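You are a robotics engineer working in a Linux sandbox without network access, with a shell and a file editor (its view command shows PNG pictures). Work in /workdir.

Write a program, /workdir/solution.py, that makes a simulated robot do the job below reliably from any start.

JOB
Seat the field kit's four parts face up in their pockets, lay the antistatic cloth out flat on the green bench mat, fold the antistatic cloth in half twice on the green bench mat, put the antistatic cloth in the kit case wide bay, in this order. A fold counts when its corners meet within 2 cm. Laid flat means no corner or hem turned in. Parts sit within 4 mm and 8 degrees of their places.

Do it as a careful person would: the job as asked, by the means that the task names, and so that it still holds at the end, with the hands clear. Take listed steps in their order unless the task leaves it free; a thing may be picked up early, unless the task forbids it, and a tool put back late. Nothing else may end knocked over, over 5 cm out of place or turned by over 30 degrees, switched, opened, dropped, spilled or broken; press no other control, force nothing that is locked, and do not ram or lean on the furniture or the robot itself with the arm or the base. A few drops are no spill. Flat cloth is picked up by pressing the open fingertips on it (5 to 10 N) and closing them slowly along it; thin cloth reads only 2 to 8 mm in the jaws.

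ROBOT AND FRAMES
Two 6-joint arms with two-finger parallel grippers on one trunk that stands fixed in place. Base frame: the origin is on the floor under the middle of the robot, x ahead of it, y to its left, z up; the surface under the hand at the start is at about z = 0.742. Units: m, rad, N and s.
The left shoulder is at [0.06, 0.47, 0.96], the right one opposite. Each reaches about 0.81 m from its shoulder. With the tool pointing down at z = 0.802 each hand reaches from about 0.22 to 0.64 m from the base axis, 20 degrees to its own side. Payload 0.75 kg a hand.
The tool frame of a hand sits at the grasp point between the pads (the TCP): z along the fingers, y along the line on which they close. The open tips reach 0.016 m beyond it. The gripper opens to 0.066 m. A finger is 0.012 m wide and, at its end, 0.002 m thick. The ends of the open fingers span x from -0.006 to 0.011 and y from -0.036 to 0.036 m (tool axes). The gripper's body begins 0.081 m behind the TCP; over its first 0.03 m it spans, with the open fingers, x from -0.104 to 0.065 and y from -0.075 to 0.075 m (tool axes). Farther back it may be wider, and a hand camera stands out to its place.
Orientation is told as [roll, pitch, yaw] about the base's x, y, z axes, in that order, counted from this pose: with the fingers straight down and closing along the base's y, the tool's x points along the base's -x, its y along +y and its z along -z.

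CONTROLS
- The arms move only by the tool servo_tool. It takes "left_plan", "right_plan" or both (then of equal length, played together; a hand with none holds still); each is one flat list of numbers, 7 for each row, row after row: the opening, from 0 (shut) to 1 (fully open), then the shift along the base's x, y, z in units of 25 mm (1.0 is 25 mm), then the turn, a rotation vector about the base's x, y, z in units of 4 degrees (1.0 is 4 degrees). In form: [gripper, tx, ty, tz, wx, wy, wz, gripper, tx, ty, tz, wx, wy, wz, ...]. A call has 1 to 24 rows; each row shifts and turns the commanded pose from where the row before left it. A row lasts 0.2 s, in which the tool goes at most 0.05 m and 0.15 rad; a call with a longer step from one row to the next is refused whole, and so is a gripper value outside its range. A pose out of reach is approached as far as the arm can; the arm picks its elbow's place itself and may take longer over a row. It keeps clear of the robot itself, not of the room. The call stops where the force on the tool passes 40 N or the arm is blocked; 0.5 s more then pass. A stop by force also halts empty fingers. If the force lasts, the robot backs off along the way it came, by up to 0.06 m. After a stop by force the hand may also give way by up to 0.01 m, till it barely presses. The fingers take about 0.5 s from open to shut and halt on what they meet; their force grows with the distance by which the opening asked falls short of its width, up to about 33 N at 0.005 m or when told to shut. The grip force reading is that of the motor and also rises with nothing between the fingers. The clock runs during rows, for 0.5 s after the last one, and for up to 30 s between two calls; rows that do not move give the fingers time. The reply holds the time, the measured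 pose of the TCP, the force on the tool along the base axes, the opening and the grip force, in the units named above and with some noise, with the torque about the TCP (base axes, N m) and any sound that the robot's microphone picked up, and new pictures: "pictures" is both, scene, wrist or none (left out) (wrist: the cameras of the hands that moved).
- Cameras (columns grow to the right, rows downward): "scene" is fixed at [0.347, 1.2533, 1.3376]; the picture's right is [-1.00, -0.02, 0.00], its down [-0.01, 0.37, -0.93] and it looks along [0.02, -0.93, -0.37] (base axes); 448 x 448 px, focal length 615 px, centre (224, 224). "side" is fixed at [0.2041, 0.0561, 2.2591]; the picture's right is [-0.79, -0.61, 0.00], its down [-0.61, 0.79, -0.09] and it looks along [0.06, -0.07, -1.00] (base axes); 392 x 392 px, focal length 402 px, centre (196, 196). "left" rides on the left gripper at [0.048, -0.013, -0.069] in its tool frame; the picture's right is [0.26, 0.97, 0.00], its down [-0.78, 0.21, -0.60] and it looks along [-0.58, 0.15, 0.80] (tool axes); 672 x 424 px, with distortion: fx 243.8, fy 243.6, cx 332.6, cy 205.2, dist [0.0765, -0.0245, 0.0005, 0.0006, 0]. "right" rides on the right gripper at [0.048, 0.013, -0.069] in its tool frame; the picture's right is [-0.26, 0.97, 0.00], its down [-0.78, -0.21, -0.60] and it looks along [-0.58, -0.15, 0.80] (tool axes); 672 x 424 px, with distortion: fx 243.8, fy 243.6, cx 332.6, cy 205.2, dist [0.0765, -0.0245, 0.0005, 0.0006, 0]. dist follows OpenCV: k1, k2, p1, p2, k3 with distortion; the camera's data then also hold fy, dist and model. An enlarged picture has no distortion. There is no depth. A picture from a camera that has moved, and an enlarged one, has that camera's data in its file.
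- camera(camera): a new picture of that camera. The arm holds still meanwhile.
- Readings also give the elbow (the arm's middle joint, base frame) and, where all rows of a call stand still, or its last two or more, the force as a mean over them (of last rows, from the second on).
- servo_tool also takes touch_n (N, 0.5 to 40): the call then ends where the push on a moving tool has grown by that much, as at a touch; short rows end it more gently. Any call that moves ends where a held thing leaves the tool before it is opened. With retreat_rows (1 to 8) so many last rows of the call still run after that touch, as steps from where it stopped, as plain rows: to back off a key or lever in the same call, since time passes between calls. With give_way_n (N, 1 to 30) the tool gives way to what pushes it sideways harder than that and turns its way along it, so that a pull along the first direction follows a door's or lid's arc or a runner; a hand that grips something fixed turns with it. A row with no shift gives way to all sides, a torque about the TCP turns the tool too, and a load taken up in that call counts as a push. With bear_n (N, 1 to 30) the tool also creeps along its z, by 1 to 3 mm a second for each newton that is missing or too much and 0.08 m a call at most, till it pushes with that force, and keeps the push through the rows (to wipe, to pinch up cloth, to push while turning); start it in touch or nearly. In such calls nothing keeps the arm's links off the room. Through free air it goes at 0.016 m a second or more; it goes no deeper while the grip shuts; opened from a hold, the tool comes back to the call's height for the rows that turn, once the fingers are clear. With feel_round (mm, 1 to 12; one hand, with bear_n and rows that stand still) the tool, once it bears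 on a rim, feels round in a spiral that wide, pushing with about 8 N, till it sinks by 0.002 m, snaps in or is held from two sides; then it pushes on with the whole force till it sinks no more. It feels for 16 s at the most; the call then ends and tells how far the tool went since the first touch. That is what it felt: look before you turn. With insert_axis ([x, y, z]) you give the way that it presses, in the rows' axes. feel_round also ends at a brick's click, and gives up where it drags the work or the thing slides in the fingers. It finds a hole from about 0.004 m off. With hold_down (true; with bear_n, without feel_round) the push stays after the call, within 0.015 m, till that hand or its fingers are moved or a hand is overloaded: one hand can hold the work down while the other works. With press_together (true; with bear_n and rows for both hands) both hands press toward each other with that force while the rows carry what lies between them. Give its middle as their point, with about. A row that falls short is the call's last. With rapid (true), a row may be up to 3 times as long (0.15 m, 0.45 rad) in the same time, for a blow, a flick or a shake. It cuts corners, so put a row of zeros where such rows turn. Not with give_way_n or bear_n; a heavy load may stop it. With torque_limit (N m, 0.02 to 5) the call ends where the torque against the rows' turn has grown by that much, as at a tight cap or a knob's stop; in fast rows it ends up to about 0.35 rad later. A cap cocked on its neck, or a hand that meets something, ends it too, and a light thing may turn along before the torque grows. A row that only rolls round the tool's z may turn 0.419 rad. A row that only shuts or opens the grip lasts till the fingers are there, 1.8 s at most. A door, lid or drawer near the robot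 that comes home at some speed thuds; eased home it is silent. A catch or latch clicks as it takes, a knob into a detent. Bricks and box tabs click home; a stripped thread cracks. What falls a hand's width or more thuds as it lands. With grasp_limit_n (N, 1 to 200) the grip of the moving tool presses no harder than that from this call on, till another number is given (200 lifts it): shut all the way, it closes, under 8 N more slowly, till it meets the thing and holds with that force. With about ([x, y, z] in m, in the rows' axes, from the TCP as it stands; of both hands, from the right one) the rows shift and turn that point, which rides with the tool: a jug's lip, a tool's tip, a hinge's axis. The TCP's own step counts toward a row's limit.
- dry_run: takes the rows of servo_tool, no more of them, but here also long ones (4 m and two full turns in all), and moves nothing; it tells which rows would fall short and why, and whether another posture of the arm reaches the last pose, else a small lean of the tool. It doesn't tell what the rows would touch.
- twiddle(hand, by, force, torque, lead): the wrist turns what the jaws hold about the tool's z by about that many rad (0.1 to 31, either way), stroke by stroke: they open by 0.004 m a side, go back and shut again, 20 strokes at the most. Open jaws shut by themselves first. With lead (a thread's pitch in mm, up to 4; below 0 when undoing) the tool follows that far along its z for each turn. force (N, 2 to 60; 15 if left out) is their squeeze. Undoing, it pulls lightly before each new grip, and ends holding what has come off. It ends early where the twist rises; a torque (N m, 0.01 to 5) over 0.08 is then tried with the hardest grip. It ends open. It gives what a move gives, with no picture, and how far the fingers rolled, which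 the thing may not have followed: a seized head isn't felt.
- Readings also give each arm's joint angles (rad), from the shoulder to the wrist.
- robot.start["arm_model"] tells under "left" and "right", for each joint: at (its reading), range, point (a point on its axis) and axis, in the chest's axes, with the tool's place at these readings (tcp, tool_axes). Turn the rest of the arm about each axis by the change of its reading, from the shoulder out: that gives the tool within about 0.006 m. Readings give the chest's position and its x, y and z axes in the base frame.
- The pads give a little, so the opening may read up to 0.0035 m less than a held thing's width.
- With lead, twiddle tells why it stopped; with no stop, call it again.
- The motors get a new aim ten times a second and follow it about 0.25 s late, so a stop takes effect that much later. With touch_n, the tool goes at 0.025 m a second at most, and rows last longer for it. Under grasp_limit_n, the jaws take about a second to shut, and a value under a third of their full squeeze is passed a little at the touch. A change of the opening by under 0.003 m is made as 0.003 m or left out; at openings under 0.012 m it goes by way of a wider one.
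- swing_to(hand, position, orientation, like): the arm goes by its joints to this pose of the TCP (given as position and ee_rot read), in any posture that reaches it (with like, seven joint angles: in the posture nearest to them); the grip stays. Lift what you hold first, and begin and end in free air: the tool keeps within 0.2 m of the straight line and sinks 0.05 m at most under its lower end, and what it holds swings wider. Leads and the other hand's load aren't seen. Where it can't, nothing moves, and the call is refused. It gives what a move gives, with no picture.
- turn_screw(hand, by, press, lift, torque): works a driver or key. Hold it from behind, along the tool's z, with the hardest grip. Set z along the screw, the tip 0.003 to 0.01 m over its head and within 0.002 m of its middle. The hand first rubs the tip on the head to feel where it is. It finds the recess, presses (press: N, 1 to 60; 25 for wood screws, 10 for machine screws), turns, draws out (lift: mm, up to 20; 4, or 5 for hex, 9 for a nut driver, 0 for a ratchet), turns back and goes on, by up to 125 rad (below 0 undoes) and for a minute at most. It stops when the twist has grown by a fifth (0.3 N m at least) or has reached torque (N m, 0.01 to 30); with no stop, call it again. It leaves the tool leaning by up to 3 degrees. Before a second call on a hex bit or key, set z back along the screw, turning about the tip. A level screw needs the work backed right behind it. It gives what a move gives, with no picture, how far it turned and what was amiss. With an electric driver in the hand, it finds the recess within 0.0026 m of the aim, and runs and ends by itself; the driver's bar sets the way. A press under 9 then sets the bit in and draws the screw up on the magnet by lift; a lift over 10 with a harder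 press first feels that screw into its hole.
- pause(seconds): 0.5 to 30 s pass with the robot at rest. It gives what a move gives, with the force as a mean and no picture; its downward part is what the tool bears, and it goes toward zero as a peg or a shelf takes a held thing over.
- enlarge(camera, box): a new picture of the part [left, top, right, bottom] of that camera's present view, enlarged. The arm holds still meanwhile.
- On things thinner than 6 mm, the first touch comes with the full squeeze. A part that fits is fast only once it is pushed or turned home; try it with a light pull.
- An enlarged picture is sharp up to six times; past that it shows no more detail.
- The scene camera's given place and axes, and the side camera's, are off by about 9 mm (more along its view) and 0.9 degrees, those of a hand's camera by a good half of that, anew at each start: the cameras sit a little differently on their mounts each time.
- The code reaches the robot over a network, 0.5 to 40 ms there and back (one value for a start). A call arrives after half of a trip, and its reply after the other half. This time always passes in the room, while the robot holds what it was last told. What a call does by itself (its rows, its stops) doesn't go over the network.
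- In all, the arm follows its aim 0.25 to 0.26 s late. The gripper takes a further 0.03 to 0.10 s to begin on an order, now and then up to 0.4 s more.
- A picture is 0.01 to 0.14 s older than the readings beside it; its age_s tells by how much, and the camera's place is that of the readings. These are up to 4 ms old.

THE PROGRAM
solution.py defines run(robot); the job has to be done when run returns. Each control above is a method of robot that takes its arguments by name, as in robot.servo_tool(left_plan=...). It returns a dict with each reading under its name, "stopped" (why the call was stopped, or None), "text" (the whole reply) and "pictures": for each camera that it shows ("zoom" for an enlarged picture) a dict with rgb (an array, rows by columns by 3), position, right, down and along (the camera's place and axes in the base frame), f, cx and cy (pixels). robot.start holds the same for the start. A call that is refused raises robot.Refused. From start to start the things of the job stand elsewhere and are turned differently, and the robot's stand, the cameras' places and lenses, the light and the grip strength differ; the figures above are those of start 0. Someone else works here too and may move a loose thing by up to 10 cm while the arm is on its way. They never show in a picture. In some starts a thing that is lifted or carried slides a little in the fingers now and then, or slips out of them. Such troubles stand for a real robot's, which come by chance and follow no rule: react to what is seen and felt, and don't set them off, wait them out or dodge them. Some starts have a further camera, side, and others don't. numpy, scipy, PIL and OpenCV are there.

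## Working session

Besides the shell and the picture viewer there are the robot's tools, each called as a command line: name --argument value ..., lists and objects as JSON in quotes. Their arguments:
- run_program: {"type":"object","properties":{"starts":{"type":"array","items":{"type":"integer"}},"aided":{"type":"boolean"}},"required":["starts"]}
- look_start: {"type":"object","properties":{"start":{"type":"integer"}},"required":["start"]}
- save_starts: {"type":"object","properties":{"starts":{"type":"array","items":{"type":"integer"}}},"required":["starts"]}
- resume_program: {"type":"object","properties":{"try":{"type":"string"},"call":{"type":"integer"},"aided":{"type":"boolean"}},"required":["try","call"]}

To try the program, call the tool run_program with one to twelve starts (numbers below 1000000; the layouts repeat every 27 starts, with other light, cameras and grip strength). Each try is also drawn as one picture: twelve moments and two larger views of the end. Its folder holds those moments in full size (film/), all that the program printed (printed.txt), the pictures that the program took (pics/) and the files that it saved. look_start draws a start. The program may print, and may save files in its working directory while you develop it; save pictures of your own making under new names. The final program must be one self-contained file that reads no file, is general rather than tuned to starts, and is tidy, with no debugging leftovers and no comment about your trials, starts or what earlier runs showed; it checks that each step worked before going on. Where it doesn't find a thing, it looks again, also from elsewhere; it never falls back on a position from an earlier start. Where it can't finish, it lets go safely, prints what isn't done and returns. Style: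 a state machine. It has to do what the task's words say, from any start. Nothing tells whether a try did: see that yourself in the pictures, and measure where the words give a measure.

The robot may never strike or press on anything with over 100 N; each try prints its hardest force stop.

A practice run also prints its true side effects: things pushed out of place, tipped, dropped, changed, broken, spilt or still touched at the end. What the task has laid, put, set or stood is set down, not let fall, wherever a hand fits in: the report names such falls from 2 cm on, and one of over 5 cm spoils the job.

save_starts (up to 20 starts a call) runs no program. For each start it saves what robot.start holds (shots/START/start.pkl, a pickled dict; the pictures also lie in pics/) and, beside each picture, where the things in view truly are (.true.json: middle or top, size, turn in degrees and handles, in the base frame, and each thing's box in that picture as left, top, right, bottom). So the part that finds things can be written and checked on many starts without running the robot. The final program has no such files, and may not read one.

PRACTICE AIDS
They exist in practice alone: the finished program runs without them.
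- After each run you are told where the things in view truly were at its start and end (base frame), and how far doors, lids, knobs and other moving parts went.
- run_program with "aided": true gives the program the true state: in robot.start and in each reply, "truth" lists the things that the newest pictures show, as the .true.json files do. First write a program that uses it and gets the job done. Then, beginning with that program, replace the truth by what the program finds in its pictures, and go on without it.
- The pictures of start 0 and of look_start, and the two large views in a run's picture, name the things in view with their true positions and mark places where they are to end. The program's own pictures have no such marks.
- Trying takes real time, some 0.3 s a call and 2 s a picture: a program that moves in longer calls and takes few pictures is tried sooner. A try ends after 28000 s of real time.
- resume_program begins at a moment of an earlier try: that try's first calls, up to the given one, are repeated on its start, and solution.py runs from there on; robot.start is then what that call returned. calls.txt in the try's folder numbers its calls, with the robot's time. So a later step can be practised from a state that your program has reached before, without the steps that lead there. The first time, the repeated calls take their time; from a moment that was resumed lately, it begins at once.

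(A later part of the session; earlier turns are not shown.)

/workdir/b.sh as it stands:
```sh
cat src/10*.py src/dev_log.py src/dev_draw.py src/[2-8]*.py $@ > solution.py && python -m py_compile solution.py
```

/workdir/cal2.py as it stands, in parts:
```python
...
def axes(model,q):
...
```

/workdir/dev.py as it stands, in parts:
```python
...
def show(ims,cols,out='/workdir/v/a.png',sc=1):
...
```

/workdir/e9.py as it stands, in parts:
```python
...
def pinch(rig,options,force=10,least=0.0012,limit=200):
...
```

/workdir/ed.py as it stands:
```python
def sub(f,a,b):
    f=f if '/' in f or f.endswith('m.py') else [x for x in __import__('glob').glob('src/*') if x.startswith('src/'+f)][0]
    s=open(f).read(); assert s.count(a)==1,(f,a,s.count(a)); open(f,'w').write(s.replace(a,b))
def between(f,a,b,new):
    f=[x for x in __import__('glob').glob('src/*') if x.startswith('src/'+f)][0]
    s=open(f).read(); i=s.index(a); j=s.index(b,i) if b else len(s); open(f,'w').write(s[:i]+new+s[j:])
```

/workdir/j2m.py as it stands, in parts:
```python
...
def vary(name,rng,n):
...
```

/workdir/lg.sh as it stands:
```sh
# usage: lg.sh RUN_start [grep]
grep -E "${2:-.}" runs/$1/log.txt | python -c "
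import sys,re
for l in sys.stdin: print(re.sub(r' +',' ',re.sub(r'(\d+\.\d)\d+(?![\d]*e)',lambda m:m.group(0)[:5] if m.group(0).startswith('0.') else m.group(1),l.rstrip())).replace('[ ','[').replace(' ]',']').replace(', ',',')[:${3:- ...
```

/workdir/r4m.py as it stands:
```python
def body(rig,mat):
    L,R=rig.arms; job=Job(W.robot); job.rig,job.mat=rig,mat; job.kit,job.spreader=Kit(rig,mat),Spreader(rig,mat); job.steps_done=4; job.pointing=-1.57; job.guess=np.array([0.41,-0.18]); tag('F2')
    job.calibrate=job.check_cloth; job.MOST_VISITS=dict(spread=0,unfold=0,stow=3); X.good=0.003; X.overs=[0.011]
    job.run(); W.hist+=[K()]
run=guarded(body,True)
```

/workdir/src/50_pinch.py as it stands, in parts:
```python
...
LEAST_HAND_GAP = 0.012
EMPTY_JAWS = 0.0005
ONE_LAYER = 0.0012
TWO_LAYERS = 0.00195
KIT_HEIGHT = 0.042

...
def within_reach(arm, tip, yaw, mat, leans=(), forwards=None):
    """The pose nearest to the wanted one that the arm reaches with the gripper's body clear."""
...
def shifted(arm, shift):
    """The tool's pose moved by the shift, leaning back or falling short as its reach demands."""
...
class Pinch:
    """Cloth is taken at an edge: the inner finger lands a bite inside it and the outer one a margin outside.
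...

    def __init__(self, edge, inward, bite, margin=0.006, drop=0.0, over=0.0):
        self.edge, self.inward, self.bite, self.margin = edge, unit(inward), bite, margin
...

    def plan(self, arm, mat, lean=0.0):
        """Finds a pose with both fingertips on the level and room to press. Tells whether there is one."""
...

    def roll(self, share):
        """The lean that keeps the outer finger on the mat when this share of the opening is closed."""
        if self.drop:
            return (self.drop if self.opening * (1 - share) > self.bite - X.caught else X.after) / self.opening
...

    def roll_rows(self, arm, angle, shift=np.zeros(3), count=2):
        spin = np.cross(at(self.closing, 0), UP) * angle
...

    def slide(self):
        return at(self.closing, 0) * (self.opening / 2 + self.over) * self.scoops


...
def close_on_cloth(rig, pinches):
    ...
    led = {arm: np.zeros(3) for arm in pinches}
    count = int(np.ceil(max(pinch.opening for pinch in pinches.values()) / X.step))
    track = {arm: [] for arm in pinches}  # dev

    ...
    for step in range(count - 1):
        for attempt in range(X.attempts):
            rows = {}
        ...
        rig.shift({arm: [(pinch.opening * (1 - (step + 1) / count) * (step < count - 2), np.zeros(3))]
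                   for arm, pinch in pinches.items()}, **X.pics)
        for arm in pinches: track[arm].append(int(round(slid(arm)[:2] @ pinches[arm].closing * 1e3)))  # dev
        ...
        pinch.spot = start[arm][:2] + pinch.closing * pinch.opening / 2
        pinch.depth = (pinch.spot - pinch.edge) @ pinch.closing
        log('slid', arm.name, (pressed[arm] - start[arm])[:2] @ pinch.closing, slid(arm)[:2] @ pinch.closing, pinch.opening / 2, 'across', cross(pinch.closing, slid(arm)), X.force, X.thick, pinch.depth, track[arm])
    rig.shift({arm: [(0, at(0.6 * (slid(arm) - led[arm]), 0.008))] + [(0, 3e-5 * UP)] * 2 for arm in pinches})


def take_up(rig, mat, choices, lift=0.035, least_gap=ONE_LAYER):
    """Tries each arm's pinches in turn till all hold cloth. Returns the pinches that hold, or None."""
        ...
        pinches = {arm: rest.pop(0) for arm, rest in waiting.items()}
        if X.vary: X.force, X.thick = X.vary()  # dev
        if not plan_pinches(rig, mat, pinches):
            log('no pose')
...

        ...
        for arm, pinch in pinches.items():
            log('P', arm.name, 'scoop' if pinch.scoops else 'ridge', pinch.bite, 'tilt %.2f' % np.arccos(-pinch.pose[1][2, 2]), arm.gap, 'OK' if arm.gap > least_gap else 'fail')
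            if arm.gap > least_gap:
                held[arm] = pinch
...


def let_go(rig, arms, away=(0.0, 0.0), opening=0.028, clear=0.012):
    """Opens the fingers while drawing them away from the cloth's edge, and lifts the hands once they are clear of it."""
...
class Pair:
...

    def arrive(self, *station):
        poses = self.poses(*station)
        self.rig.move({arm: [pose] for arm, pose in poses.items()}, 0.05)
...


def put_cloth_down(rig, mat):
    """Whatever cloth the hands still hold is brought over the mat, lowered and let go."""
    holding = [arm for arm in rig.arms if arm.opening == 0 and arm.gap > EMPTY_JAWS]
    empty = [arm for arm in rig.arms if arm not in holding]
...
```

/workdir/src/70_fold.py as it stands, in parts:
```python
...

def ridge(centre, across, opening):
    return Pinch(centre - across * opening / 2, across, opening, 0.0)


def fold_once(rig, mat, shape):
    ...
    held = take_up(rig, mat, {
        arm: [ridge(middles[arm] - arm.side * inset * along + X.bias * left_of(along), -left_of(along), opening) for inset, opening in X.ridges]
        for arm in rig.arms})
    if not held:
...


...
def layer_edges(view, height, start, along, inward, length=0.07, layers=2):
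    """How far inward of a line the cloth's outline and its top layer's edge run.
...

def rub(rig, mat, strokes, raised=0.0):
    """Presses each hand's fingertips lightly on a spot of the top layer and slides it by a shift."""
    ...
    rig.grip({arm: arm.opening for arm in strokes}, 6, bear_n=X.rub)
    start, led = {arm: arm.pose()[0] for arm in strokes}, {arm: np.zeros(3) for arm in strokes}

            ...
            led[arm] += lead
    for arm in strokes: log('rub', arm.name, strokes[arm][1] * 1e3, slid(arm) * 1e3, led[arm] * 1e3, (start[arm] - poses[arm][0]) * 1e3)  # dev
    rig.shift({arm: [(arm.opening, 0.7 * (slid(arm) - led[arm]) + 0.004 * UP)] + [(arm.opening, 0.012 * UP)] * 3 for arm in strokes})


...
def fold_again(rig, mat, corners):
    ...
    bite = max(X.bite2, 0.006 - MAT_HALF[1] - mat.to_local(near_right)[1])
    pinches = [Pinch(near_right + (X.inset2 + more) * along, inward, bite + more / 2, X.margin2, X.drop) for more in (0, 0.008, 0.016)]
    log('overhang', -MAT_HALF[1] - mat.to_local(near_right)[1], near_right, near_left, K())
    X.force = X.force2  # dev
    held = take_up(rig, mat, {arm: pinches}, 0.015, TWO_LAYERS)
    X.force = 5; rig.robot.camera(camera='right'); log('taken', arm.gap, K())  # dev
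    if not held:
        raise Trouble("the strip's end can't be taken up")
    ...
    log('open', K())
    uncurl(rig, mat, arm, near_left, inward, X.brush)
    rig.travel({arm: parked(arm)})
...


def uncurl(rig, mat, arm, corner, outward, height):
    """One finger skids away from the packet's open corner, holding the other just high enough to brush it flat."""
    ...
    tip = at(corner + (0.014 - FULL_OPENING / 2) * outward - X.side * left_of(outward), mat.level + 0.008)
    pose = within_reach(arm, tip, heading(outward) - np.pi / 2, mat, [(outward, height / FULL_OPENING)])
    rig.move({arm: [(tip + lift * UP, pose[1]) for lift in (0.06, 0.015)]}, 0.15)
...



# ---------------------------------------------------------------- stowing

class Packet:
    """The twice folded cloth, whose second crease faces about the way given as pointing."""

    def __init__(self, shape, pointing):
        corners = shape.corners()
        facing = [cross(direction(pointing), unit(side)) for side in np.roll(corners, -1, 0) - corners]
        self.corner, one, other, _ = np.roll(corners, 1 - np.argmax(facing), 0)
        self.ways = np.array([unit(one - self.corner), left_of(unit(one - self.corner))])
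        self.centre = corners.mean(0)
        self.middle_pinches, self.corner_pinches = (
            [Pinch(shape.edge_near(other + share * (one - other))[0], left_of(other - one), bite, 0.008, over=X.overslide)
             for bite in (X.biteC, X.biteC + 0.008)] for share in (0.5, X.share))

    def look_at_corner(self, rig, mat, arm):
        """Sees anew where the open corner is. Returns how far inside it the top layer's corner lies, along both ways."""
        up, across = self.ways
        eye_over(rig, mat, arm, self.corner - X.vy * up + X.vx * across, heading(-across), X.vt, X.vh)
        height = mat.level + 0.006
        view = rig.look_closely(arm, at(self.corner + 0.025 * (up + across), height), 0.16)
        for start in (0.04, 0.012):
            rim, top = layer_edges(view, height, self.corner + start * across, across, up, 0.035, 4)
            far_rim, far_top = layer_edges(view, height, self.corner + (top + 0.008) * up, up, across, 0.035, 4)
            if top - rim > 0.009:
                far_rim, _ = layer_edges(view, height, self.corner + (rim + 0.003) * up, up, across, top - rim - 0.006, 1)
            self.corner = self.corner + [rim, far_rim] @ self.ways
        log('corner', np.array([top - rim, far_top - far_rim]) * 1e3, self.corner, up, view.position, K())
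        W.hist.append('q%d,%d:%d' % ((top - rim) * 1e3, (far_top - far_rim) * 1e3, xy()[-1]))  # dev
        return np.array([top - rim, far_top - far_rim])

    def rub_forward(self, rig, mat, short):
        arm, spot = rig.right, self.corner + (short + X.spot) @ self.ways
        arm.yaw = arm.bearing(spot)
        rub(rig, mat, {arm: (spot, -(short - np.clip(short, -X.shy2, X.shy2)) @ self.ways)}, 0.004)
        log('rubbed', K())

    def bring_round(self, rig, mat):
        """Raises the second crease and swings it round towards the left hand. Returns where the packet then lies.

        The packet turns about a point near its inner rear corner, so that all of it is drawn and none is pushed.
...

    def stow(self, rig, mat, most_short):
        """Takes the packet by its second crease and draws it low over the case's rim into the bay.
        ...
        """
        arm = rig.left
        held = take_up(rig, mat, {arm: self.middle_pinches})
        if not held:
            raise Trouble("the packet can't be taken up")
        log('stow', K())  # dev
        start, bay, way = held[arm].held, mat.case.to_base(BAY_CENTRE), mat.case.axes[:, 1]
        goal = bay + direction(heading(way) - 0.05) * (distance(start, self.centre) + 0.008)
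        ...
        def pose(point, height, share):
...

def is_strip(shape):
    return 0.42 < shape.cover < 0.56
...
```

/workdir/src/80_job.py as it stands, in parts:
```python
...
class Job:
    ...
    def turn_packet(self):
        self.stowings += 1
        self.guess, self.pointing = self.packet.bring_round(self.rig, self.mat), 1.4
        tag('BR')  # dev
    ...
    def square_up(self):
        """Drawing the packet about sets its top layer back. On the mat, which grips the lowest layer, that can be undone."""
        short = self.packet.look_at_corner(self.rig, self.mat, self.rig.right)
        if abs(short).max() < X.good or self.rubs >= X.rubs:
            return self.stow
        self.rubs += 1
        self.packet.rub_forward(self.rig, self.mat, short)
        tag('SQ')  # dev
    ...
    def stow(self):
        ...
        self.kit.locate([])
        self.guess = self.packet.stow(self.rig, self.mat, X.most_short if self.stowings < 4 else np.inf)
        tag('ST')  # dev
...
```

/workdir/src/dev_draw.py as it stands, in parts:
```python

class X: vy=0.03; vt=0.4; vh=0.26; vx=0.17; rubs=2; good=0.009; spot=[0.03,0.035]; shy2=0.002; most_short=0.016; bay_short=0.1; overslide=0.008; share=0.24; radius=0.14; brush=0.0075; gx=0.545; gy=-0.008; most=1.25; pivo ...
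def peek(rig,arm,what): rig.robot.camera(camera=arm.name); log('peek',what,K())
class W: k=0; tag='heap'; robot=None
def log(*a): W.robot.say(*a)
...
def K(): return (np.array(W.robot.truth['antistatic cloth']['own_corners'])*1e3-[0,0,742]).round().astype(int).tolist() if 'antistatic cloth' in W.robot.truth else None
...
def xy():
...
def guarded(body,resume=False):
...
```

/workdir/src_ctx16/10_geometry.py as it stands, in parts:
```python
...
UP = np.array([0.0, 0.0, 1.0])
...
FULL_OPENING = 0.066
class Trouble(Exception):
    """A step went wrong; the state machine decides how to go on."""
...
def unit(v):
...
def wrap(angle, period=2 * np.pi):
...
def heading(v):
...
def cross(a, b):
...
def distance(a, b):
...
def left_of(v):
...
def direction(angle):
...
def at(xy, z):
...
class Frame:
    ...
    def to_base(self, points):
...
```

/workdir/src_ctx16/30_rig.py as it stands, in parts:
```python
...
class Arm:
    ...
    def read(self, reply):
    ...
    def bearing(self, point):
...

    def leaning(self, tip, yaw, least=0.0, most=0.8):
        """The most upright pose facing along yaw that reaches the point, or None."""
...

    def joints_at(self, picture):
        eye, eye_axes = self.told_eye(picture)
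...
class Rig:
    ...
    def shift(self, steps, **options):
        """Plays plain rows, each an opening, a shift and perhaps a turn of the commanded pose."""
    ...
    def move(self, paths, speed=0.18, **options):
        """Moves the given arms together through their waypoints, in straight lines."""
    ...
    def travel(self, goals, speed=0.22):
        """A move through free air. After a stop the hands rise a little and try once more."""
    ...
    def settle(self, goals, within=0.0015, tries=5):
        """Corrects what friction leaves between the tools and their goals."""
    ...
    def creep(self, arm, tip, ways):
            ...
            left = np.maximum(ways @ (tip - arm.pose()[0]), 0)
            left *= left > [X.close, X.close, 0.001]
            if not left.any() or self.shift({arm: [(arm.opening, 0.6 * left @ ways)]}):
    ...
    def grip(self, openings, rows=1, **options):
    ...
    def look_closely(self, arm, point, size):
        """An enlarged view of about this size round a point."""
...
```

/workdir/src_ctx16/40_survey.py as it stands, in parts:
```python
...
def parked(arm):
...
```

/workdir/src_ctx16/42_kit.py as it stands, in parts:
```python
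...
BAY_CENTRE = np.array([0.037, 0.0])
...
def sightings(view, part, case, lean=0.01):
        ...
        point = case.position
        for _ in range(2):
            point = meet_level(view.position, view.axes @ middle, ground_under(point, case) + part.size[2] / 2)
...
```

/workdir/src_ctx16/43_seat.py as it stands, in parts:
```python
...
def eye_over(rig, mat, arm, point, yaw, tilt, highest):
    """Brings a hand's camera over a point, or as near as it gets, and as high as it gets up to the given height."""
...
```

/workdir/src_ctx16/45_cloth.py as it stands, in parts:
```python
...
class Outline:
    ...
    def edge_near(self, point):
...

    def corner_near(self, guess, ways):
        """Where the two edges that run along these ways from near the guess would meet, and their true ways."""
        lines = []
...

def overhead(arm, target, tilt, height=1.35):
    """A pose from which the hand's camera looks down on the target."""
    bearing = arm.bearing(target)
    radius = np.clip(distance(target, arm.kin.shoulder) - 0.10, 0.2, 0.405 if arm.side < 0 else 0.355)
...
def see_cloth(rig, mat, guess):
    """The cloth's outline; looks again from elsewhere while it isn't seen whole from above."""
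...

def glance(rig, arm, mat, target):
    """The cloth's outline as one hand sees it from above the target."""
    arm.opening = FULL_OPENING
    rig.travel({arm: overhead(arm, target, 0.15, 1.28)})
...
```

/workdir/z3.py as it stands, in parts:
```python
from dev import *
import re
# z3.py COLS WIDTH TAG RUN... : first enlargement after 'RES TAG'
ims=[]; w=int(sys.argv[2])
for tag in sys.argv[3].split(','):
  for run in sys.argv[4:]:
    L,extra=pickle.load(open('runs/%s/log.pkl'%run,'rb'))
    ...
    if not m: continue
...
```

```bash
cd /workdir; cat > t.py <<'E'
from ed import *
sub('70','''        for start in (0.04, 0.012):
            rim, top = layer_edges(view, height, self.corner + start * across, across, up, 0.035, 4)''','''        for start, length in ((0.04, 0.035), (0.004, 0.025)):
            rim, top = layer_edges(view, height, self.corner + start * across, across, up, length, 4)''')
between('70','    def rub_forward','    def bring_round','''    def rub_forward(self, rig, mat, short):
        """The wrist gives during the stroke and carries the layer farther as it lifts, so the stroke stops short."""
        arm, spot = rig.right, self.corner + (short + [0.03, 0.035]) @ self.ways
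        arm.yaw = arm.bearing(spot)
        rub(rig, mat, {arm: (spot, -(short - 0.009 * unit(short)) @ self.ways)}, 0.004)
        log('rubbed', K())

''')
sub('80','if abs(short).max() < X.good or','if np.linalg.norm(short) < X.good or')
sub('dev_draw','good=0.009;','good=0.0125;')
sub('dev_draw','most_short=0.016; bay_short=0.1;','most_short=0.017; bay_short=0.021;')
sub('r4m.py','; X.good=0.003; X.overs=[0.011]','')
E
python t.py; sh b.sh res.py r4m.py; python chk.py
```

```text
unused: ['glance', 'peek', 'run']
X missing set()
```

resume_program --try "072_start4" --call 350 --aided true

```text
start 4: the program ran to its end; ended at 603 s after 154 calls; force stops 0; side effects: none; picture: runs/089_start4/film.png
truly, at the start (base frame, m): strap tester middle [0.316, 0.225, 0.757], turned 111.0 degrees; earthing block middle [0.443, 0.462, 0.759], turned -124.0 degrees; fuse pack middle [0.331, 0.481, 0.757], turned 179.0 degrees; cord reel middle [0.303, 0.305, 0.756], turned 123.0 degrees; antistatic cloth middle [0.511, -0.452, 0.757], its own corners [[0.38, -0.437, 0.741], [0.513, -0.388, 0.741], [0.569, -0.545, 0.741], [0.492, -0.563, 0.741]], 27% lying open; green bench mat top [0.5, -0.09, 0.742], turned -90.0 degrees; kit case wide bay top [0.565, 0.272, 0.744], turned -90.0 degrees; kit case middle [0.528, 0.272, 0.753], turned -180.0 degrees
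truly, at the end (base frame, m): strap tester middle [0.316, 0.225, 0.757], turned 111.0 degrees; earthing block middle [0.443, 0.462, 0.759], turned -124.0 degrees; fuse pack middle [0.331, 0.481, 0.757], turned 179.0 degrees; cord reel middle [0.303, 0.305, 0.756], turned 123.0 degrees; antistatic cloth middle [0.559, 0.273, 0.748], its own corners [[0.637, 0.186, 0.749], [0.641, 0.186, 0.745], [0.636, 0.206, 0.765], [0.64, 0.187, 0.751]], 26% lying open; green bench mat top [0.5, -0.09, 0.742], turned -90.0 degrees; kit case wide bay top [0.565, 0.272, 0.744], turned -90.0 degrees; red tape gun middle [0.484, 0.595, 0.769], turned 8.0 degrees
done
603.4 F2:30/35 BR:22/31 q14,2:22 SQ:12/23 q5,0:12 q16,2:22 ST:21/29 q15,0:21 [[637, 186, 7], [641, 186, 3], [636, 206, 23], [640, 187, 9]]
```

```bash
cd /workdir; python z3.py 3 400 BR,ST 089_start4; sh lg.sh 089_start4 'RES|slid| P |rub|corner|stow|round' 150
```

```text
10 t438 RES F2 [[325,-93,6],[323,-93,1],[328,-122,20],[323,-92,8]] [[326,-90],[316,-263],[490,-268],[492,-95]] 0.247
35 t464 slid right 0.000 0.028 0.02 across -0.002 5 0.002 0.031 [6,10,15,17,21,28]
37 t466 P right scoop 0.032 tilt 0.05 0.007 OK
38 t470 round [[367,-180,6],[366,-181,1],[386,-194,21],[365,-181,8]]
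39 t474 round [[487,-209,6],[488,-212,1],[507,-203,22],[486,-211,8]]
40 t478 round [[593,-120,6],[596,-122,1],[597,-100,22],[594,-122,8]]
41 t479 round [[591,-114,6],[594,-116,1],[595,-94,22],[592,-116,8]]
53 t491 RES BR [[591,-114,6],[594,-116,1],[595,-94,23],[592,-116,8]] [[505,107],[438,-46],[592,-117],[660,46]] 0.242
60 t495 corner [14.1 2.1] [0.594 -0.117] [0.382 0.923] [0.420 -0.082 1.0] [[591,-114,6],[594,-116,1],[595,-94,23],[592,-116,8]]
74 t511 rub right [-1.2 -5.0] [-2.5 -4.4 0.] [-3.5 -29.4 0.] [2.9 2.6 -14.4]
75 t512 rubbed [[588,-118,4],[594,-116,1],[585,-100,25],[589,-119,6]]
84 t520 RES SQ [[589,-118,4],[594,-116,1],[591,-109,23],[591,-121,5]] [[505,104],[439,-45],[591,-120],[662,44]] 0.242
88 t524 corner [5.5 0.] [0.592 -0.121] [0.394 0.919] [0.421 -0.085 1.0] [[589,-118,4],[594,-116,1],[591,-109,23],[591,-121,5]]
88 t524 STATE stow
118 t566 slid left 0.003 0.022 0.02 across 0.007 5 0.002 0.031 [5,7,11,18,17,22]
120 t568 P left scoop 0.032 tilt 0.45 0.003 OK
120 t568 stow [[590,-116,5],[594,-115,1],[595,-95,22],[594,-117,7]]
121 t569 stow [[598,-93,5],[602,-92,1],[603,-71,23],[602,-92,7]]
125 t573 corner [16.6 2.5] [0.601 -0.095] [0.394 0.919] [0.433 -0.058 0.994] [[598,-92,5],[602,-92,1],[603,-71,22],[602,-92,7]]
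127 t578 stow [[625,30,5],[628,31,1],[624,51,22],[628,31,7]]
128 t579 stow [[633,112,4],[636,114,1],[632,124,26],[636,114,6]]
129 t581 stow [[636,175,8],[639,175,3],[634,195,23],[639,176,9]]
130 t582 stow [[638,186,8],[641,187,3],[636,207,23],[640,188,10]]
145 t594 RES ST [[637,186,7],[641,186,3],[636,206,23],[640,187,9]] [[477,363],[468,190],[648,179],[650,356]] 0.26
152 t599 corner [15.6 0.65] [0.644 0.182] [0.012 0.999] [0.476 0.151 0.994] [[637,186,7],[641,186,3],[636,206,23],[640,187,9]]
```

View /workdir/v/a.png

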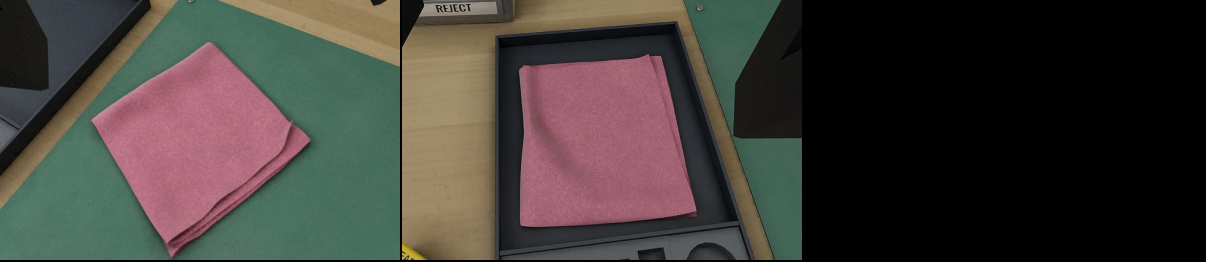

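```bash
cd /workdir; cat > t.py <<'E'
from ed import *
between('70','def rub(rig','    start, led =','''def press_on(rig, mat, spots, raised, **options):
    """Sets each hand's fingertips on a spot of the cloth and presses."""
    poses = {arm: within_reach(arm, at(spot, mat.level + raised + 0.014), arm.yaw, mat) for arm, spot in spots.items()}
    for arm in spots:
        arm.opening = 0.014
    rig.move({arm: [(tip + 0.03 * UP, axes), (tip, axes)] for arm, (tip, axes) in poses.items()}, 0.12)
    rig.settle(poses, 0.003, 2)
    rig.move({arm: [(tip - 0.014 * UP, axes)] for arm, (tip, axes) in poses.items()}, 0.03)
    rig.grip({arm: arm.opening for arm in spots}, 6, **options)


def rub(rig, mat, strokes, raised=0.0):
    """Presses each hand's fingertips lightly on a spot of the top layer and slides it by a shift."""
    press_on(rig, mat, {arm: spot for arm, (spot, _) in strokes.items()}, raised, bear_n=X.rub)
''')
sub('70',", led[arm] * 1e3, (start[arm] - poses[arm][0]) * 1e3)",", led[arm] * 1e3)")
sub('70','''        arm = rig.left
        held = take_up(rig, mat, {arm: self.middle_pinches})
        if not held:
            raise Trouble("the packet can't be taken up")
        log('stow', K())  # dev
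''','''        arm, held = rig.left, self.take_pinned(rig, mat)
        log('stow', K())  # dev
''')
sub('70','''    def stow(self, rig, mat, most_short):''','''    def take_pinned(self, rig, mat):
        """The left hand takes the second crease. The right one pins the open corner, lest the top layer be drawn back."""
        helper, spot = rig.right, self.corner + [0.04, 0.045] @ self.ways
        helper.yaw = helper.bearing(spot)
        if spot[1] < mat.left - 0.08:
            press_on(rig, mat, {helper: spot}, 0.004, bear_n=6, hold_down=True)
        log('stow pinned', K(), helper.pose()[0])
        held = take_up(rig, mat, {rig.left: self.middle_pinches}, 0.014)
        log('stow taken', K(), helper.pose()[0])
        rig.move({helper: [shifted(helper, -0.05 * helper.pose()[1][:, 2])]}, 0.06)
        if not held:
            raise Trouble("the packet can't be taken up")
        return held

    def stow(self, rig, mat, most_short):''')
sub('dev_draw','most=1.25;','most=1.35;')
E
python t.py; sh b.sh res.py r4m.py; python chk.py
```

```text
unused: ['glance', 'peek', 'run']
X missing set()
```

resume_program --try "072_start4" --call 350 --aided true

```text
start 4: the program ran to its end; ended at 598 s after 147 calls; force stops 0; side effects: none; picture: runs/090_start4/film.png
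truly, at the start (base frame, m): strap tester middle [0.316, 0.225, 0.757], turned 111.0 degrees; earthing block middle [0.443, 0.462, 0.759], turned -124.0 degrees; fuse pack middle [0.331, 0.481, 0.757], turned 179.0 degrees; cord reel middle [0.303, 0.305, 0.756], turned 123.0 degrees; antistatic cloth middle [0.511, -0.452, 0.757], its own corners [[0.38, -0.437, 0.741], [0.513, -0.388, 0.741], [0.569, -0.545, 0.741], [0.492, -0.563, 0.741]], 27% lying open; green bench mat top [0.5, -0.09, 0.742], turned -90.0 degrees; kit case wide bay top [0.565, 0.272, 0.744], turned -90.0 degrees; kit case middle [0.528, 0.272, 0.753], turned -180.0 degrees
truly, at the end (base frame, m): strap tester middle [0.316, 0.225, 0.757], turned 111.0 degrees; earthing block middle [0.443, 0.462, 0.759], turned -124.0 degrees; fuse pack middle [0.331, 0.481, 0.757], turned 179.0 degrees; cord reel middle [0.303, 0.305, 0.756], turned 123.0 degrees; antistatic cloth middle [0.519, -0.03, 0.752], its own corners [[0.593, -0.082, 0.747], [0.597, -0.081, 0.743], [0.607, -0.066, 0.761], [0.595, -0.086, 0.749]], 16% lying open; green bench mat top [0.5, -0.09, 0.742], turned -90.0 degrees; kit case wide bay top [0.565, 0.272, 0.744], turned -90.0 degrees; red tape gun middle [0.484, 0.595, 0.769], turned 8.0 degrees
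stow: the cloth's edge isn't in view
not done: laying the cloth flat, folding it once, folding it again, stowing it
597.8 F2:30/35 BR:25/33 q13,0:25 SQ:10/22 q5,0:10 SQ:23/26 [[593, -82, 5], [597, -81, 1], [607, -66, 19], [595, -86, 7]]
```

```bash
cd /workdir; sh lg.sh 090_start4 'RES|slid| P |rub|corner|stow|SHORT|STOP|no pose' 150; grep -n 'X\.[a-zA-Z]' src/[1-8]*.py | grep -o '^src/[0-9]*\|X\.[a-zA-Z_0-9]*' | tr '\n' ' ' | sed 's/src\///g'
```

```text
10 t438 RES F2 [[325,-93,6],[323,-93,1],[328,-122,20],[323,-92,8]] [[326,-90],[316,-263],[490,-268],[492,-95]] 0.247
33 t462 slid right 0.000 0.031 0.02 across -0.000 5 0.002 0.032 [6,12,14,16,20,32]
35 t464 P right scoop 0.032 tilt 0.05 0.009 OK
43 t485 SHORT out of reach,: row 19 (row 19: joint 5 at its end (1 is at the shoulder); short by 0.02 m and 0.105 rad)
51 t490 RES BR [[590,-97,6],[593,-98,1],[595,-73,22],[593,-96,8]] [[486,115],[434,-41],[593,-99],[645,67]] 0.238
58 t494 corner [13.6 0.5] [0.593 -0.099] [0.302 0.953] [0.417 -0.078 1.0] [[590,-97,6],[593,-98,1],[595,-73,22],[593,-96,8]]
73 t511 rub right [-1.2 -4.4] [-1.6 -3.0 0.] [-4.7 -29.5 0.]
74 t512 rubbed [[588,-98,5],[593,-98,1],[584,-79,27],[589,-102,7]]
83 t520 RES SQ [[589,-98,4],[593,-98,1],[596,-94,22],[592,-103,6]] [[485,107],[433,-47],[599,-104],[646,70]] 0.245
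87 t524 corner [5. 0.] [0.599 -0.105] [0.259 0.965] [0.426 -0.093 1.0] [[589,-98,4],[593,-98,1],[596,-94,22],[592,-103,6]]
87 t524 STATE stow
94 t537 stow pinned [[589,-98,5],[593,-98,1],[599,-84,25],[592,-103,8]] [0.570 -0.049 0.746]
118 t563 STOP stopped in row 2 (left hand): the held thing left the tool; the commanded pose is now the measured one
121 t567 slid left 0.003 0.019 0.020 across 0.007 5 0.002 0.032 [4,8,11,14,16,20]
123 t569 P left scoop 0.032 tilt 0.70 0.007 OK
123 t569 stow taken [[589,-98,5],[593,-98,1],[602,-82,24],[592,-103,8]] [0.573 -0.047 0.746]
124 t570 stow [[589,-99,4],[593,-98,1],[594,-93,24],[591,-105,6]]
125 t572 stow [[593,-84,5],[597,-83,1],[608,-64,20],[596,-88,7]]
145 t592 RES SQ [[593,-82,5],[597,-81,1],[607,-66,19],[595,-86,7]] [[478,43],[425,-26],[552,-118],[636,-29]] 0.147
30 X.close X.close 50 X.caught X.after 50 X.thick X.sink X.maxroll 50 X.force 50 X.step 50 X.attempts 50 X.across 50 X.lead 50 X.pics 50 X.force X.thick 50 X.vary X.force X.thick X.vary 70 X.bias X.ridges 70 X.stretch 70 X.over X.lefty 70 X.slant X.over 70 X.lay 70 X.band 70 X.rub 70 X.rub 70 X.aside 70 X.even X.even2 70 X.shy 70 X.bite2 70 X.inset2 X.margin2 X.drop 70 X.force X.force2 70 X.force 70 X.lefty X.slant 70 X.out2 70 X.arc 70 X.show 70 X.arc 70 X.brush 70 X.side 70 X.rub 70 X.rub 70 X.overslide 70 X.biteC X.biteC X.share 70 X.vy X.vx X.vt X.vh 70 X.pivot 70 X.most 70 X.radius X.low X.most X.most 70 X.pivot 70 X.bank 70 X.most 70 X.most 70 X.high 70 X.high X.high 80 X.good X.rubs 80 X.most_short 80 X.bay_short 
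```

```bash
cd /workdir; cat > t.py <<'E'
from ed import *
import re
# pinch kinds
sub('50','''EMPTY_JAWS = 0.0005
ONE_LAYER = 0.0012
TWO_LAYERS = 0.00195
''','EMPTY_JAWS = 0.0005\n')
between('50','    def __init__(self, edge, inward, bite','    def plan(','''    FORCE, THICKNESS, OVERSLIDE, LEAST_GAP = 5, 0.002, 0.0, 0.0012

    def __init__(self, edge, inward, bite, margin=0.006):
        self.edge, self.inward, self.bite, self.margin = edge, unit(inward), bite, margin
        self.scoops = margin > 0
        self.opening = self.yaw = self.tilt = self.closing = self.pose = self.held = self.spot = None

''')
between('50','        if self.drop:','    def roll_rows','''        return self.scoops * min((self.THICKNESS - 0.001 * share) / (self.opening * (1 - share) + 0.002), 0.3)

''')
sub('50','''(self.opening / 2 + self.over) * self.scoops
''','''(self.opening / 2 + self.OVERSLIDE) * self.scoops


class OverhangPinch(Pinch):
    """For two layers that jut over the mat's edge: the outer finger runs below the mat's top till it has met them."""

    FORCE, LEAST_GAP = 7, 0.00195

    def roll(self, share):
        return 0.003 / self.opening * (self.opening * (1 - share) > self.bite - 0.005)


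class CreasePinch(Pinch):
    """For the crease that wraps all four layers."""

    THICKNESS, OVERSLIDE = 0.002, 0.006
''')
sub('50','force = X.force\n','force = max(pinch.FORCE for pinch in pinches.values())\n')
sub('50','/ X.step','/ 0.006'); sub('50','range(X.attempts)','range(2)'); sub('50','X.across','0.9'); sub('50','X.lead','0.0025'); sub('50',', **X.pics','')
sub('50','''        pinch.depth = (pinch.spot - pinch.edge) @ pinch.closing
''','')
sub('50','X.force, X.thick, pinch.depth, track','(pinch.spot - pinch.edge) @ pinch.closing, track')
sub('50','''        if X.vary: X.force, X.thick = X.vary()  # dev
''','')
sub('50','lift=0.035, least_gap=ONE_LAYER','lift=0.035')
sub('50',"'OK' if arm.gap > least_gap","'OK' if arm.gap > pinch.LEAST_GAP"); sub('50','if arm.gap > least_gap:','if arm.gap > pinch.LEAST_GAP:')
between('50','\n    def arrive','\n\ndef put_cloth_down','')
sub('30','[X.close, X.close, 0.001]','[0.0004, 0.0004, 0.001]')
between('30','    def leaning(','    def joints_at','')
between('45','\n    def corner_near','\n\ndef overhead','')
between('45','\n\ndef glance',None,'')
sub('70','''def ridge(centre''','''# Where the first fold is pinched, in the order tried: how far in from the hem, and how wide.
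RIDGES = (0.016, 0.054), (0.018, 0.06), (0.028, 0.06)
# Laying the first fold: how far the hands still have to go, and the share of the cloth that still hangs.
LAYING = (0.225, 1.0), (0.15, 0.8), (0.1, 0.56), (0.05, 0.3), (0.015, 0.12), (0, 0)
# The second fold: share of the way, offset towards the first crease, height, swing and lean of the hand.
SWING = ((0.1, 0.023, 0.045, -0.35, 0.1), (0.27, 0.073, 0.06, -0.95, 0.3), (0.45, 0.113, 0.055, -1.3, 0.5),
         (0.72, 0.103, 0.045, -0.87, 0.7), (0.92, 0.058, 0.04, -0.43, 0.8), (0.99, 0.013, 0.03, -0.09, 0.8),
         (1, 0, 0.013, 0, 0.8))
OVERHANG = 0.01
FOLDING_Y = -0.1
TOWING_SLANT = 0.33
RUBBING_FORCE = 4


def ridge(centre''')
sub('70','''        arm: [ridge(middles[arm] - arm.side * inset * along + X.bias * left_of(along), -left_of(along), opening) for inset, opening in X.ridges]
''','''        arm: [ridge(middles[arm] - arm.side * inset * along + 0.004 * left_of(along), -left_of(along), opening)
              for inset, opening in RIDGES]
''')
sub('70','''    pinches = [Pinch(near_right + (X.inset2 + more) * along, inward, bite + more / 2, X.margin2, X.drop) for more in (0, 0.008, 0.016)]''',
'''    pinches = [OverhangPinch(near_right + (0.024 + more) * along, inward, bite + more / 2, 0.008) for more in (0, 0.008, 0.016)]''')
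sub('70','''    X.force = X.force2  # dev
    held = take_up(rig, mat, {arm: pinches}, 0.015, TWO_LAYERS)
    X.force = 5; rig.robot.camera(camera='right'); log('taken', arm.gap, K())  # dev
''','''    held = take_up(rig, mat, {arm: pinches}, 0.015)
    log('taken', arm.gap, K())
''')
s=open('src/70_fold.py').read()
s=re.sub(r'; step\[0\] > X.show.*','',s)
for a,b in dict(stretch='0.002',over='OVERHANG',lefty='FOLDING_Y',slant='TOWING_SLANT',lay='LAYING',band='0.045',rub='RUBBING_FORCE',aside='0.006',even='0.0085',even2='0.006',shy='0.003',bite2='0.021',out2='0.007',arc='SWING',side='0.01',vy='0.03',vx='0.17',vt='0.4',vh='0.26',high='CARRYING_HEIGHT').items(): s=re.sub(r'X\.%s\b'%a,b,s)
open('src/70_fold.py','w').write(s)
sub('70','near_left, inward, X.brush)','near_left, inward)'); sub('70','corner, outward, height):','corner, outward):'); sub('70','height / FULL_OPENING','0.0075 / FULL_OPENING')
between('70','def press_on','    start, led =','''def rub(rig, mat, strokes, raised=0.0):
    """Presses each hand's fingertips lightly on a spot of the top layer and slides it by a shift."""
    poses = {arm: within_reach(arm, at(spot, mat.level + raised + 0.014), arm.yaw, mat) for arm, (spot, _) in strokes.items()}
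    for arm in strokes:
        arm.opening = 0.014
    rig.move({arm: [(tip + 0.03 * UP, axes), (tip, axes)] for arm, (tip, axes) in poses.items()}, 0.12)
    rig.settle(poses, 0.003, 2)
    rig.move({arm: [(tip - 0.014 * UP, axes)] for arm, (tip, axes) in poses.items()}, 0.03)
    rig.grip({arm: arm.opening for arm in strokes}, 6, bear_n=RUBBING_FORCE)
''')
between('70','\n# ---------------------------------------------------------------- stowing','def is_strip','''# ---------------------------------------------------------------- stowing

CARRYING_HEIGHT = 0.075
LAST_HEADING = 1.35


class Packet:
    """The twice folded cloth, whose second crease faces about the way given as pointing."""

    def __init__(self, shape, pointing):
        corners = shape.corners()
        facing = [cross(direction(pointing), unit(side)) for side in np.roll(corners, -1, 0) - corners]
        self.open_corner, one, closed_corner, _ = np.roll(corners, 1 - np.argmax(facing), 0)
        self.ways = np.array([unit(one - self.open_corner), left_of(unit(one - self.open_corner))])
        self.centre, crease = corners.mean(0), closed_corner - one
        self.middle_pinches, self.corner_pinches = (
            [CreasePinch(shape.edge_near(one + share * crease)[0], left_of(crease), bite, 0.008) for bite in X.bites]
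            for share in (0.5, 0.76))

    def top_layer_offset(self, rig, mat, arm):
        """Sees anew where the open corner is. Returns how far inside it the top layer's corner lies, along both ways."""
        corner, (up, across), height = self.open_corner, self.ways, mat.level + 0.006
        eye_over(rig, mat, arm, corner - 0.03 * up + 0.17 * across, heading(-across), 0.4, 0.26)
        view = rig.look_closely(arm, at(corner + 0.025 * (up + across), height), 0.16)
        for start, length in ((0.04, 0.035), (0.004, 0.025)):
            rim, top = layer_edges(view, height, corner + start * across, across, up, length, 4)
            far_rim, far_top = layer_edges(view, height, corner + (top + 0.008) * up, up, across, 0.035, 4)
            if top - rim > 0.009:
                far_rim, _ = layer_edges(view, height, corner + (rim + 0.003) * up, up, across, top - rim - 0.006, 1)
            corner = corner + [rim, far_rim] @ self.ways
        self.open_corner = corner
        log('corner', np.array([top - rim, far_top - far_rim]) * 1e3, corner, up, view.position, K())
        W.hist.append('q%d,%d:%d' % ((top - rim) * 1e3, (far_top - far_rim) * 1e3, xy()[-1]))  # dev
        return np.array([top - rim, far_top - far_rim])

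    def rub_forward(self, rig, mat, offset):
        """The wrist gives during the stroke and carries the layer farther as it lifts, so the stroke stops short."""
        arm, spot = rig.right, self.open_corner + (offset + [0.03, 0.035]) @ self.ways
        arm.yaw = arm.bearing(spot)
        rub(rig, mat, {arm: (spot, -(offset - 0.009 * unit(offset)) @ self.ways)}, 0.004)
        log('rubbed', K())

    def bring_round(self, rig, mat):
        """Swings the closed corner round towards the left hand. Returns where the packet then lies.

        The packet turns about the far end of its first crease, so that all of it is drawn and none is pushed.
        """
        arm = rig.right
        held = take_up(rig, mat, {arm: self.corner_pinches}, 0.025)
        if not held:
            raise Trouble("the packet can't be taken up")
        inward = held[arm].inward
        pivot = held[arm].held + 0.147 * inward - 0.01 * left_of(inward)
        pivot[1] = min(pivot[1], mat.left - 0.18)
        ways = np.linspace(heading(-inward), LAST_HEADING, 25)
        stations = [(way, 0.14, 0.04) for way in ways] + [(LAST_HEADING, 0.15, 0.025), (LAST_HEADING, 0.154, 0.012)]
        poses = [within_reach(arm, at(pivot + ahead * direction(way) - 0.01 * left_of(direction(way)), mat.level + height),
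                              arm.yaw + way - ways[0], mat, [(-left_of(direction(way)), 0.1 * (height > 0.02))], direction(way))
                 for way, ahead, height in stations]
        for part in (poses[:8], poses[8:16], poses[16:25], poses[25:]):
            draw_packet(rig, arm, part, 0.07)
        let_go(rig, [arm], 0.3 * direction(LAST_HEADING), 0.03)
        return poses[-1][0][:2] - 0.07 * direction(LAST_HEADING + 0.6)

    def has_shifted(self, rig, mat):
        """Whether the top layer is seen to have been drawn back as the left hand raised the crease."""
        self.open_corner = self.open_corner + 0.02 * self.ways[0]
        try:
            return np.linalg.norm(self.top_layer_offset(rig, mat, rig.right)) > X.most_short
        except Trouble:
            return False

    def stow(self, rig, mat, fussy):
        """Takes the packet by its second crease and draws it low over the case's rim into the bay.

        If fussy, it puts the packet down again where the grasp has shifted the top layer. Returns where it then lies.
        """
        arm = rig.left
        held = take_up(rig, mat, {arm: self.middle_pinches})
        if not held:
            raise Trouble("the packet can't be taken up")
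        log('stow', K())
        start, bay, way = held[arm].held, mat.case.to_base(BAY_CENTRE), mat.case.axes[:, 1]
        goal = bay + direction(heading(way) - 0.05) * (distance(start, self.centre) + 0.008)
        twist, length = wrap(heading(way) - heading(self.ways[0])), (goal - start) @ way

        def pose(point, height, share):
            yaw = arm.yaw + share * twist
            return within_reach(arm, at(point, mat.level + height), yaw, mat, [(-direction(yaw), held[arm].tilt)])
        draw_packet(rig, arm, [pose(start + 0.04 * (goal - start), CARRYING_HEIGHT, 0)], 0.08)
        if fussy and self.has_shifted(rig, mat):
            draw_packet(rig, arm, [pose(start + 0.025 * self.ways[0], 0.035, 0), pose(start + 0.03 * self.ways[0], 0.012, 0)], 0.07)
            let_go(rig, [arm], 0.3 * self.ways[0], 0.03)
            return self.centre
        rig.travel({rig.right: parked(rig.right)})
        for station in ((goal - 0.6 * length * way, CARRYING_HEIGHT, 0.6), (goal - 0.3 * length * way, CARRYING_HEIGHT, 0.9),
                        (goal - 0.02 * way, 0.05, 1), (goal, 0.02, 1)):
            draw_packet(rig, arm, [pose(*station)], 0.08)
        let_go(rig, [arm], 0.3 * way, 0.02)
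        return bay


def draw_packet(rig, arm, poses, speed):
    if rig.move({arm: poses}, speed) or arm.gap < EMPTY_JAWS:
        raise Trouble("the packet didn't come along")
    log('stow' if arm.side > 0 else 'round', K())


''')
s=open('src/80_job.py').read().replace('look_at_corner','top_layer_offset').replace('X.most_short if self.stowings < 4 else np.inf','self.stowings < 4').replace('short = self','offset = self').replace('norm(short)','norm(offset)').replace('self.mat, short)','self.mat, offset)').replace('self.pointing = self.packet.bring_round(self.rig, self.mat), 1.4','self.pointing = self.packet.bring_round(self.rig, self.mat), LAST_HEADING')
open('src/80_job.py','w').write(s)
s=open('src/dev_draw.py').read(); s=re.sub(r'class X:.*','class X: bites=(0.032,0.04); most_short=0.016; good=0.0125; rubs=2; bay_short=0.021',s); open('src/dev_draw.py','w').write(s)
E
python t.py; cat > r6m.py <<'E'
def body(rig,mat):
    L,R=rig.arms; guess=np.array([0.41,-0.18]); sh=see_cloth(rig,mat,guess)
    guess=Packet(sh,-1.57).bring_round(rig,mat)
    for i,share in enumerate((0.5,0.35,0.62,0.22,0.43,0.56,0.29,0.68,0.5,0.37)):
        if i%2==0: sh=see_cloth(rig,mat,guess); guess=sh.centre; p=Packet(sh,1.35)
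        bite,CreasePinch.THICKNESS=((0.024,0.0035),(0.019,0.0035))[i%2]
        up,across=p.ways; e=sh.edge_near(p.open_corner+0.17*up+0.17*share*across)[0]
        held=take_up(rig,mat,{L:[CreasePinch(e,-up,bite,0.008)]},0.02)
        W.hist.append('%d:%.1f'%(bite*1e3,L.gap*1e3 if held else 0))
        if held:
            if i<4: rig.robot.enlarge(camera='left',box=[200,110,477,290])
            rig.move({L:[(at(held[L].held,mat.level+0.012),held[L].pose[1])]},0.05); let_go(rig,[L],0.3*up,0.03)
        log('after',K())
run=guarded(body,True)
E
sh b.sh res.py r6m.py; python chk.py; grep -n 'X\.[a-zA-Z]' src/[1-8]*.py | cut -c1-120
```

```text
unused: ['peek', 'run', 'scene_zoom']
X missing set()
src/70_fold.py:249:            [CreasePinch(shape.edge_near(one + share * crease)[0], left_of(crease), bite, 0.008) for 
src/70_fold.py:301:            return np.linalg.norm(self.top_layer_offset(rig, mat, rig.right)) > X.most_short
src/80_job.py:145:        if np.linalg.norm(offset) < X.good or self.rubs >= X.rubs:
src/80_job.py:161:        if np.linalg.norm(offset) > X.bay_short and self.visits["check_bay"] < 3:
```

resume_program --try "072_start4" --call 350 --aided true

```text
start 4: the program ran to its end; ended at 835 s after 356 calls; force stops 0; side effects: none; picture: runs/091_start4/film.png
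truly, at the start (base frame, m): strap tester middle [0.316, 0.225, 0.757], turned 111.0 degrees; earthing block middle [0.443, 0.462, 0.759], turned -124.0 degrees; fuse pack middle [0.331, 0.481, 0.757], turned 179.0 degrees; cord reel middle [0.303, 0.305, 0.756], turned 123.0 degrees; antistatic cloth middle [0.511, -0.452, 0.757], its own corners [[0.38, -0.437, 0.741], [0.513, -0.388, 0.741], [0.569, -0.545, 0.741], [0.492, -0.563, 0.741]], 27% lying open; green bench mat top [0.5, -0.09, 0.742], turned -90.0 degrees; kit case wide bay top [0.565, 0.272, 0.744], turned -90.0 degrees; kit case middle [0.528, 0.272, 0.753], turned -180.0 degrees
truly, at the end (base frame, m): strap tester middle [0.316, 0.225, 0.757], turned 111.0 degrees; earthing block middle [0.443, 0.462, 0.759], turned -124.0 degrees; fuse pack middle [0.331, 0.481, 0.757], turned 179.0 degrees; cord reel middle [0.303, 0.305, 0.756], turned 123.0 degrees; antistatic cloth middle [0.541, -0.008, 0.751], its own corners [[0.607, -0.099, 0.747], [0.61, -0.095, 0.743], [0.642, -0.047, 0.754], [0.609, -0.1, 0.749]], 21% lying open; green bench mat top [0.5, -0.09, 0.742], turned -90.0 degrees; kit case wide bay top [0.565, 0.272, 0.744], turned -90.0 degrees; kit case middle [0.528, 0.272, 0.753], turned -180.0 degrees
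835.0 24:3.7 19:2.0 24:2.0 19:2.0 24:2.4 19:2.0 24:2.4 19:2.0 24:2.4 19:0.0
```

```bash
cd /workdir; sh lg.sh 091_start4 'slid| P |after' 130; python z2.py 4 380 0,1,2,3 091_start4
```

```text
31 t462 slid right -0.000 0.017 0.02 across -0.006 0.032 [6,10,13,13,16,17]
33 t464 P right scoop 0.032 tilt 0.05 0.007 OK
70 t513 slid left 0.002 0.019 0.016 across 0.005 0.023 [4,3,15,17,19]
72 t515 P left scoop 0.024 tilt 0.41 0.003 OK
77 t519 after [[605,-100,6],[608,-100,1],[612,-79,22],[607,-101,8]]
98 t546 slid left 0.005 0.002 0.013 across 0.014 0.018 [1,0,0,2]
100 t548 P left scoop 0.019 tilt 0.51 0.002 OK
105 t552 after [[605,-100,6],[608,-100,1],[624,-69,22],[607,-102,9]]
135 t587 slid left 0.002 0.015 0.016 across 0.007 0.024 [3,7,9,13,16]
137 t589 P left scoop 0.024 tilt 0.32 0.002 OK
142 t594 after [[604,-104,5],[608,-100,1],[625,-75,21],[606,-106,8]]
163 t615 slid left 0.003 0.002 0.013 across 0.010 0.018 [0,-2,-2,2]
165 t617 P left scoop 0.019 tilt 0.66 0.002 OK
170 t620 after [[604,-104,6],[608,-100,1],[635,-62,20],[606,-105,8]]
204 t658 slid left 0.003 -0.0 0.016 across 0.008 0.024 [0,-3,-3,2,0]
206 t661 P left scoop 0.024 tilt 0.46 0.002 OK
210 t665 after [[604,-104,6],[608,-100,1],[644,-55,16],[606,-105,8]]
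227 t688 slid left 0.002 0.017 0.013 across 0.000 0.018 [2,4,6,18]
229 t691 P left scoop 0.019 tilt 0.37 0.002 OK
233 t695 after [[604,-104,6],[608,-100,1],[644,-56,16],[606,-105,8]]
266 t731 slid left 0.004 0.022 0.016 across -0.005 0.023 [4,2,1,0,22]
268 t733 P left scoop 0.024 tilt 0.56 0.002 OK
272 t737 after [[604,-103,6],[608,-100,1],[641,-54,18],[607,-104,8]]
291 t758 slid left 0.004 0.013 0.013 across -0.003 0.018 [3,2,3,14]
293 t760 P left scoop 0.019 tilt 0.28 0.002 OK
297 t764 after [[605,-102,6],[608,-99,1],[639,-51,18],[607,-104,8]]
325 t798 slid left 0.004 0.031 0.016 across -0.007 0.024 [4,3,3,19,31]
327 t800 P left scoop 0.024 tilt 0.41 0.002 OK
331 t804 after [[605,-102,5],[608,-99,1],[640,-55,16],[607,-104,8]]
351 t830 slid left 0.005 0.005 0.013 across 0.002 0.02 [3,1,1,5]
353 t832 P left scoop 0.019 tilt 0.51 0.0 fail
356 t835 after [[607,-99,5],[610,-95,1],[642,-47,12],[609,-100,7]]
```

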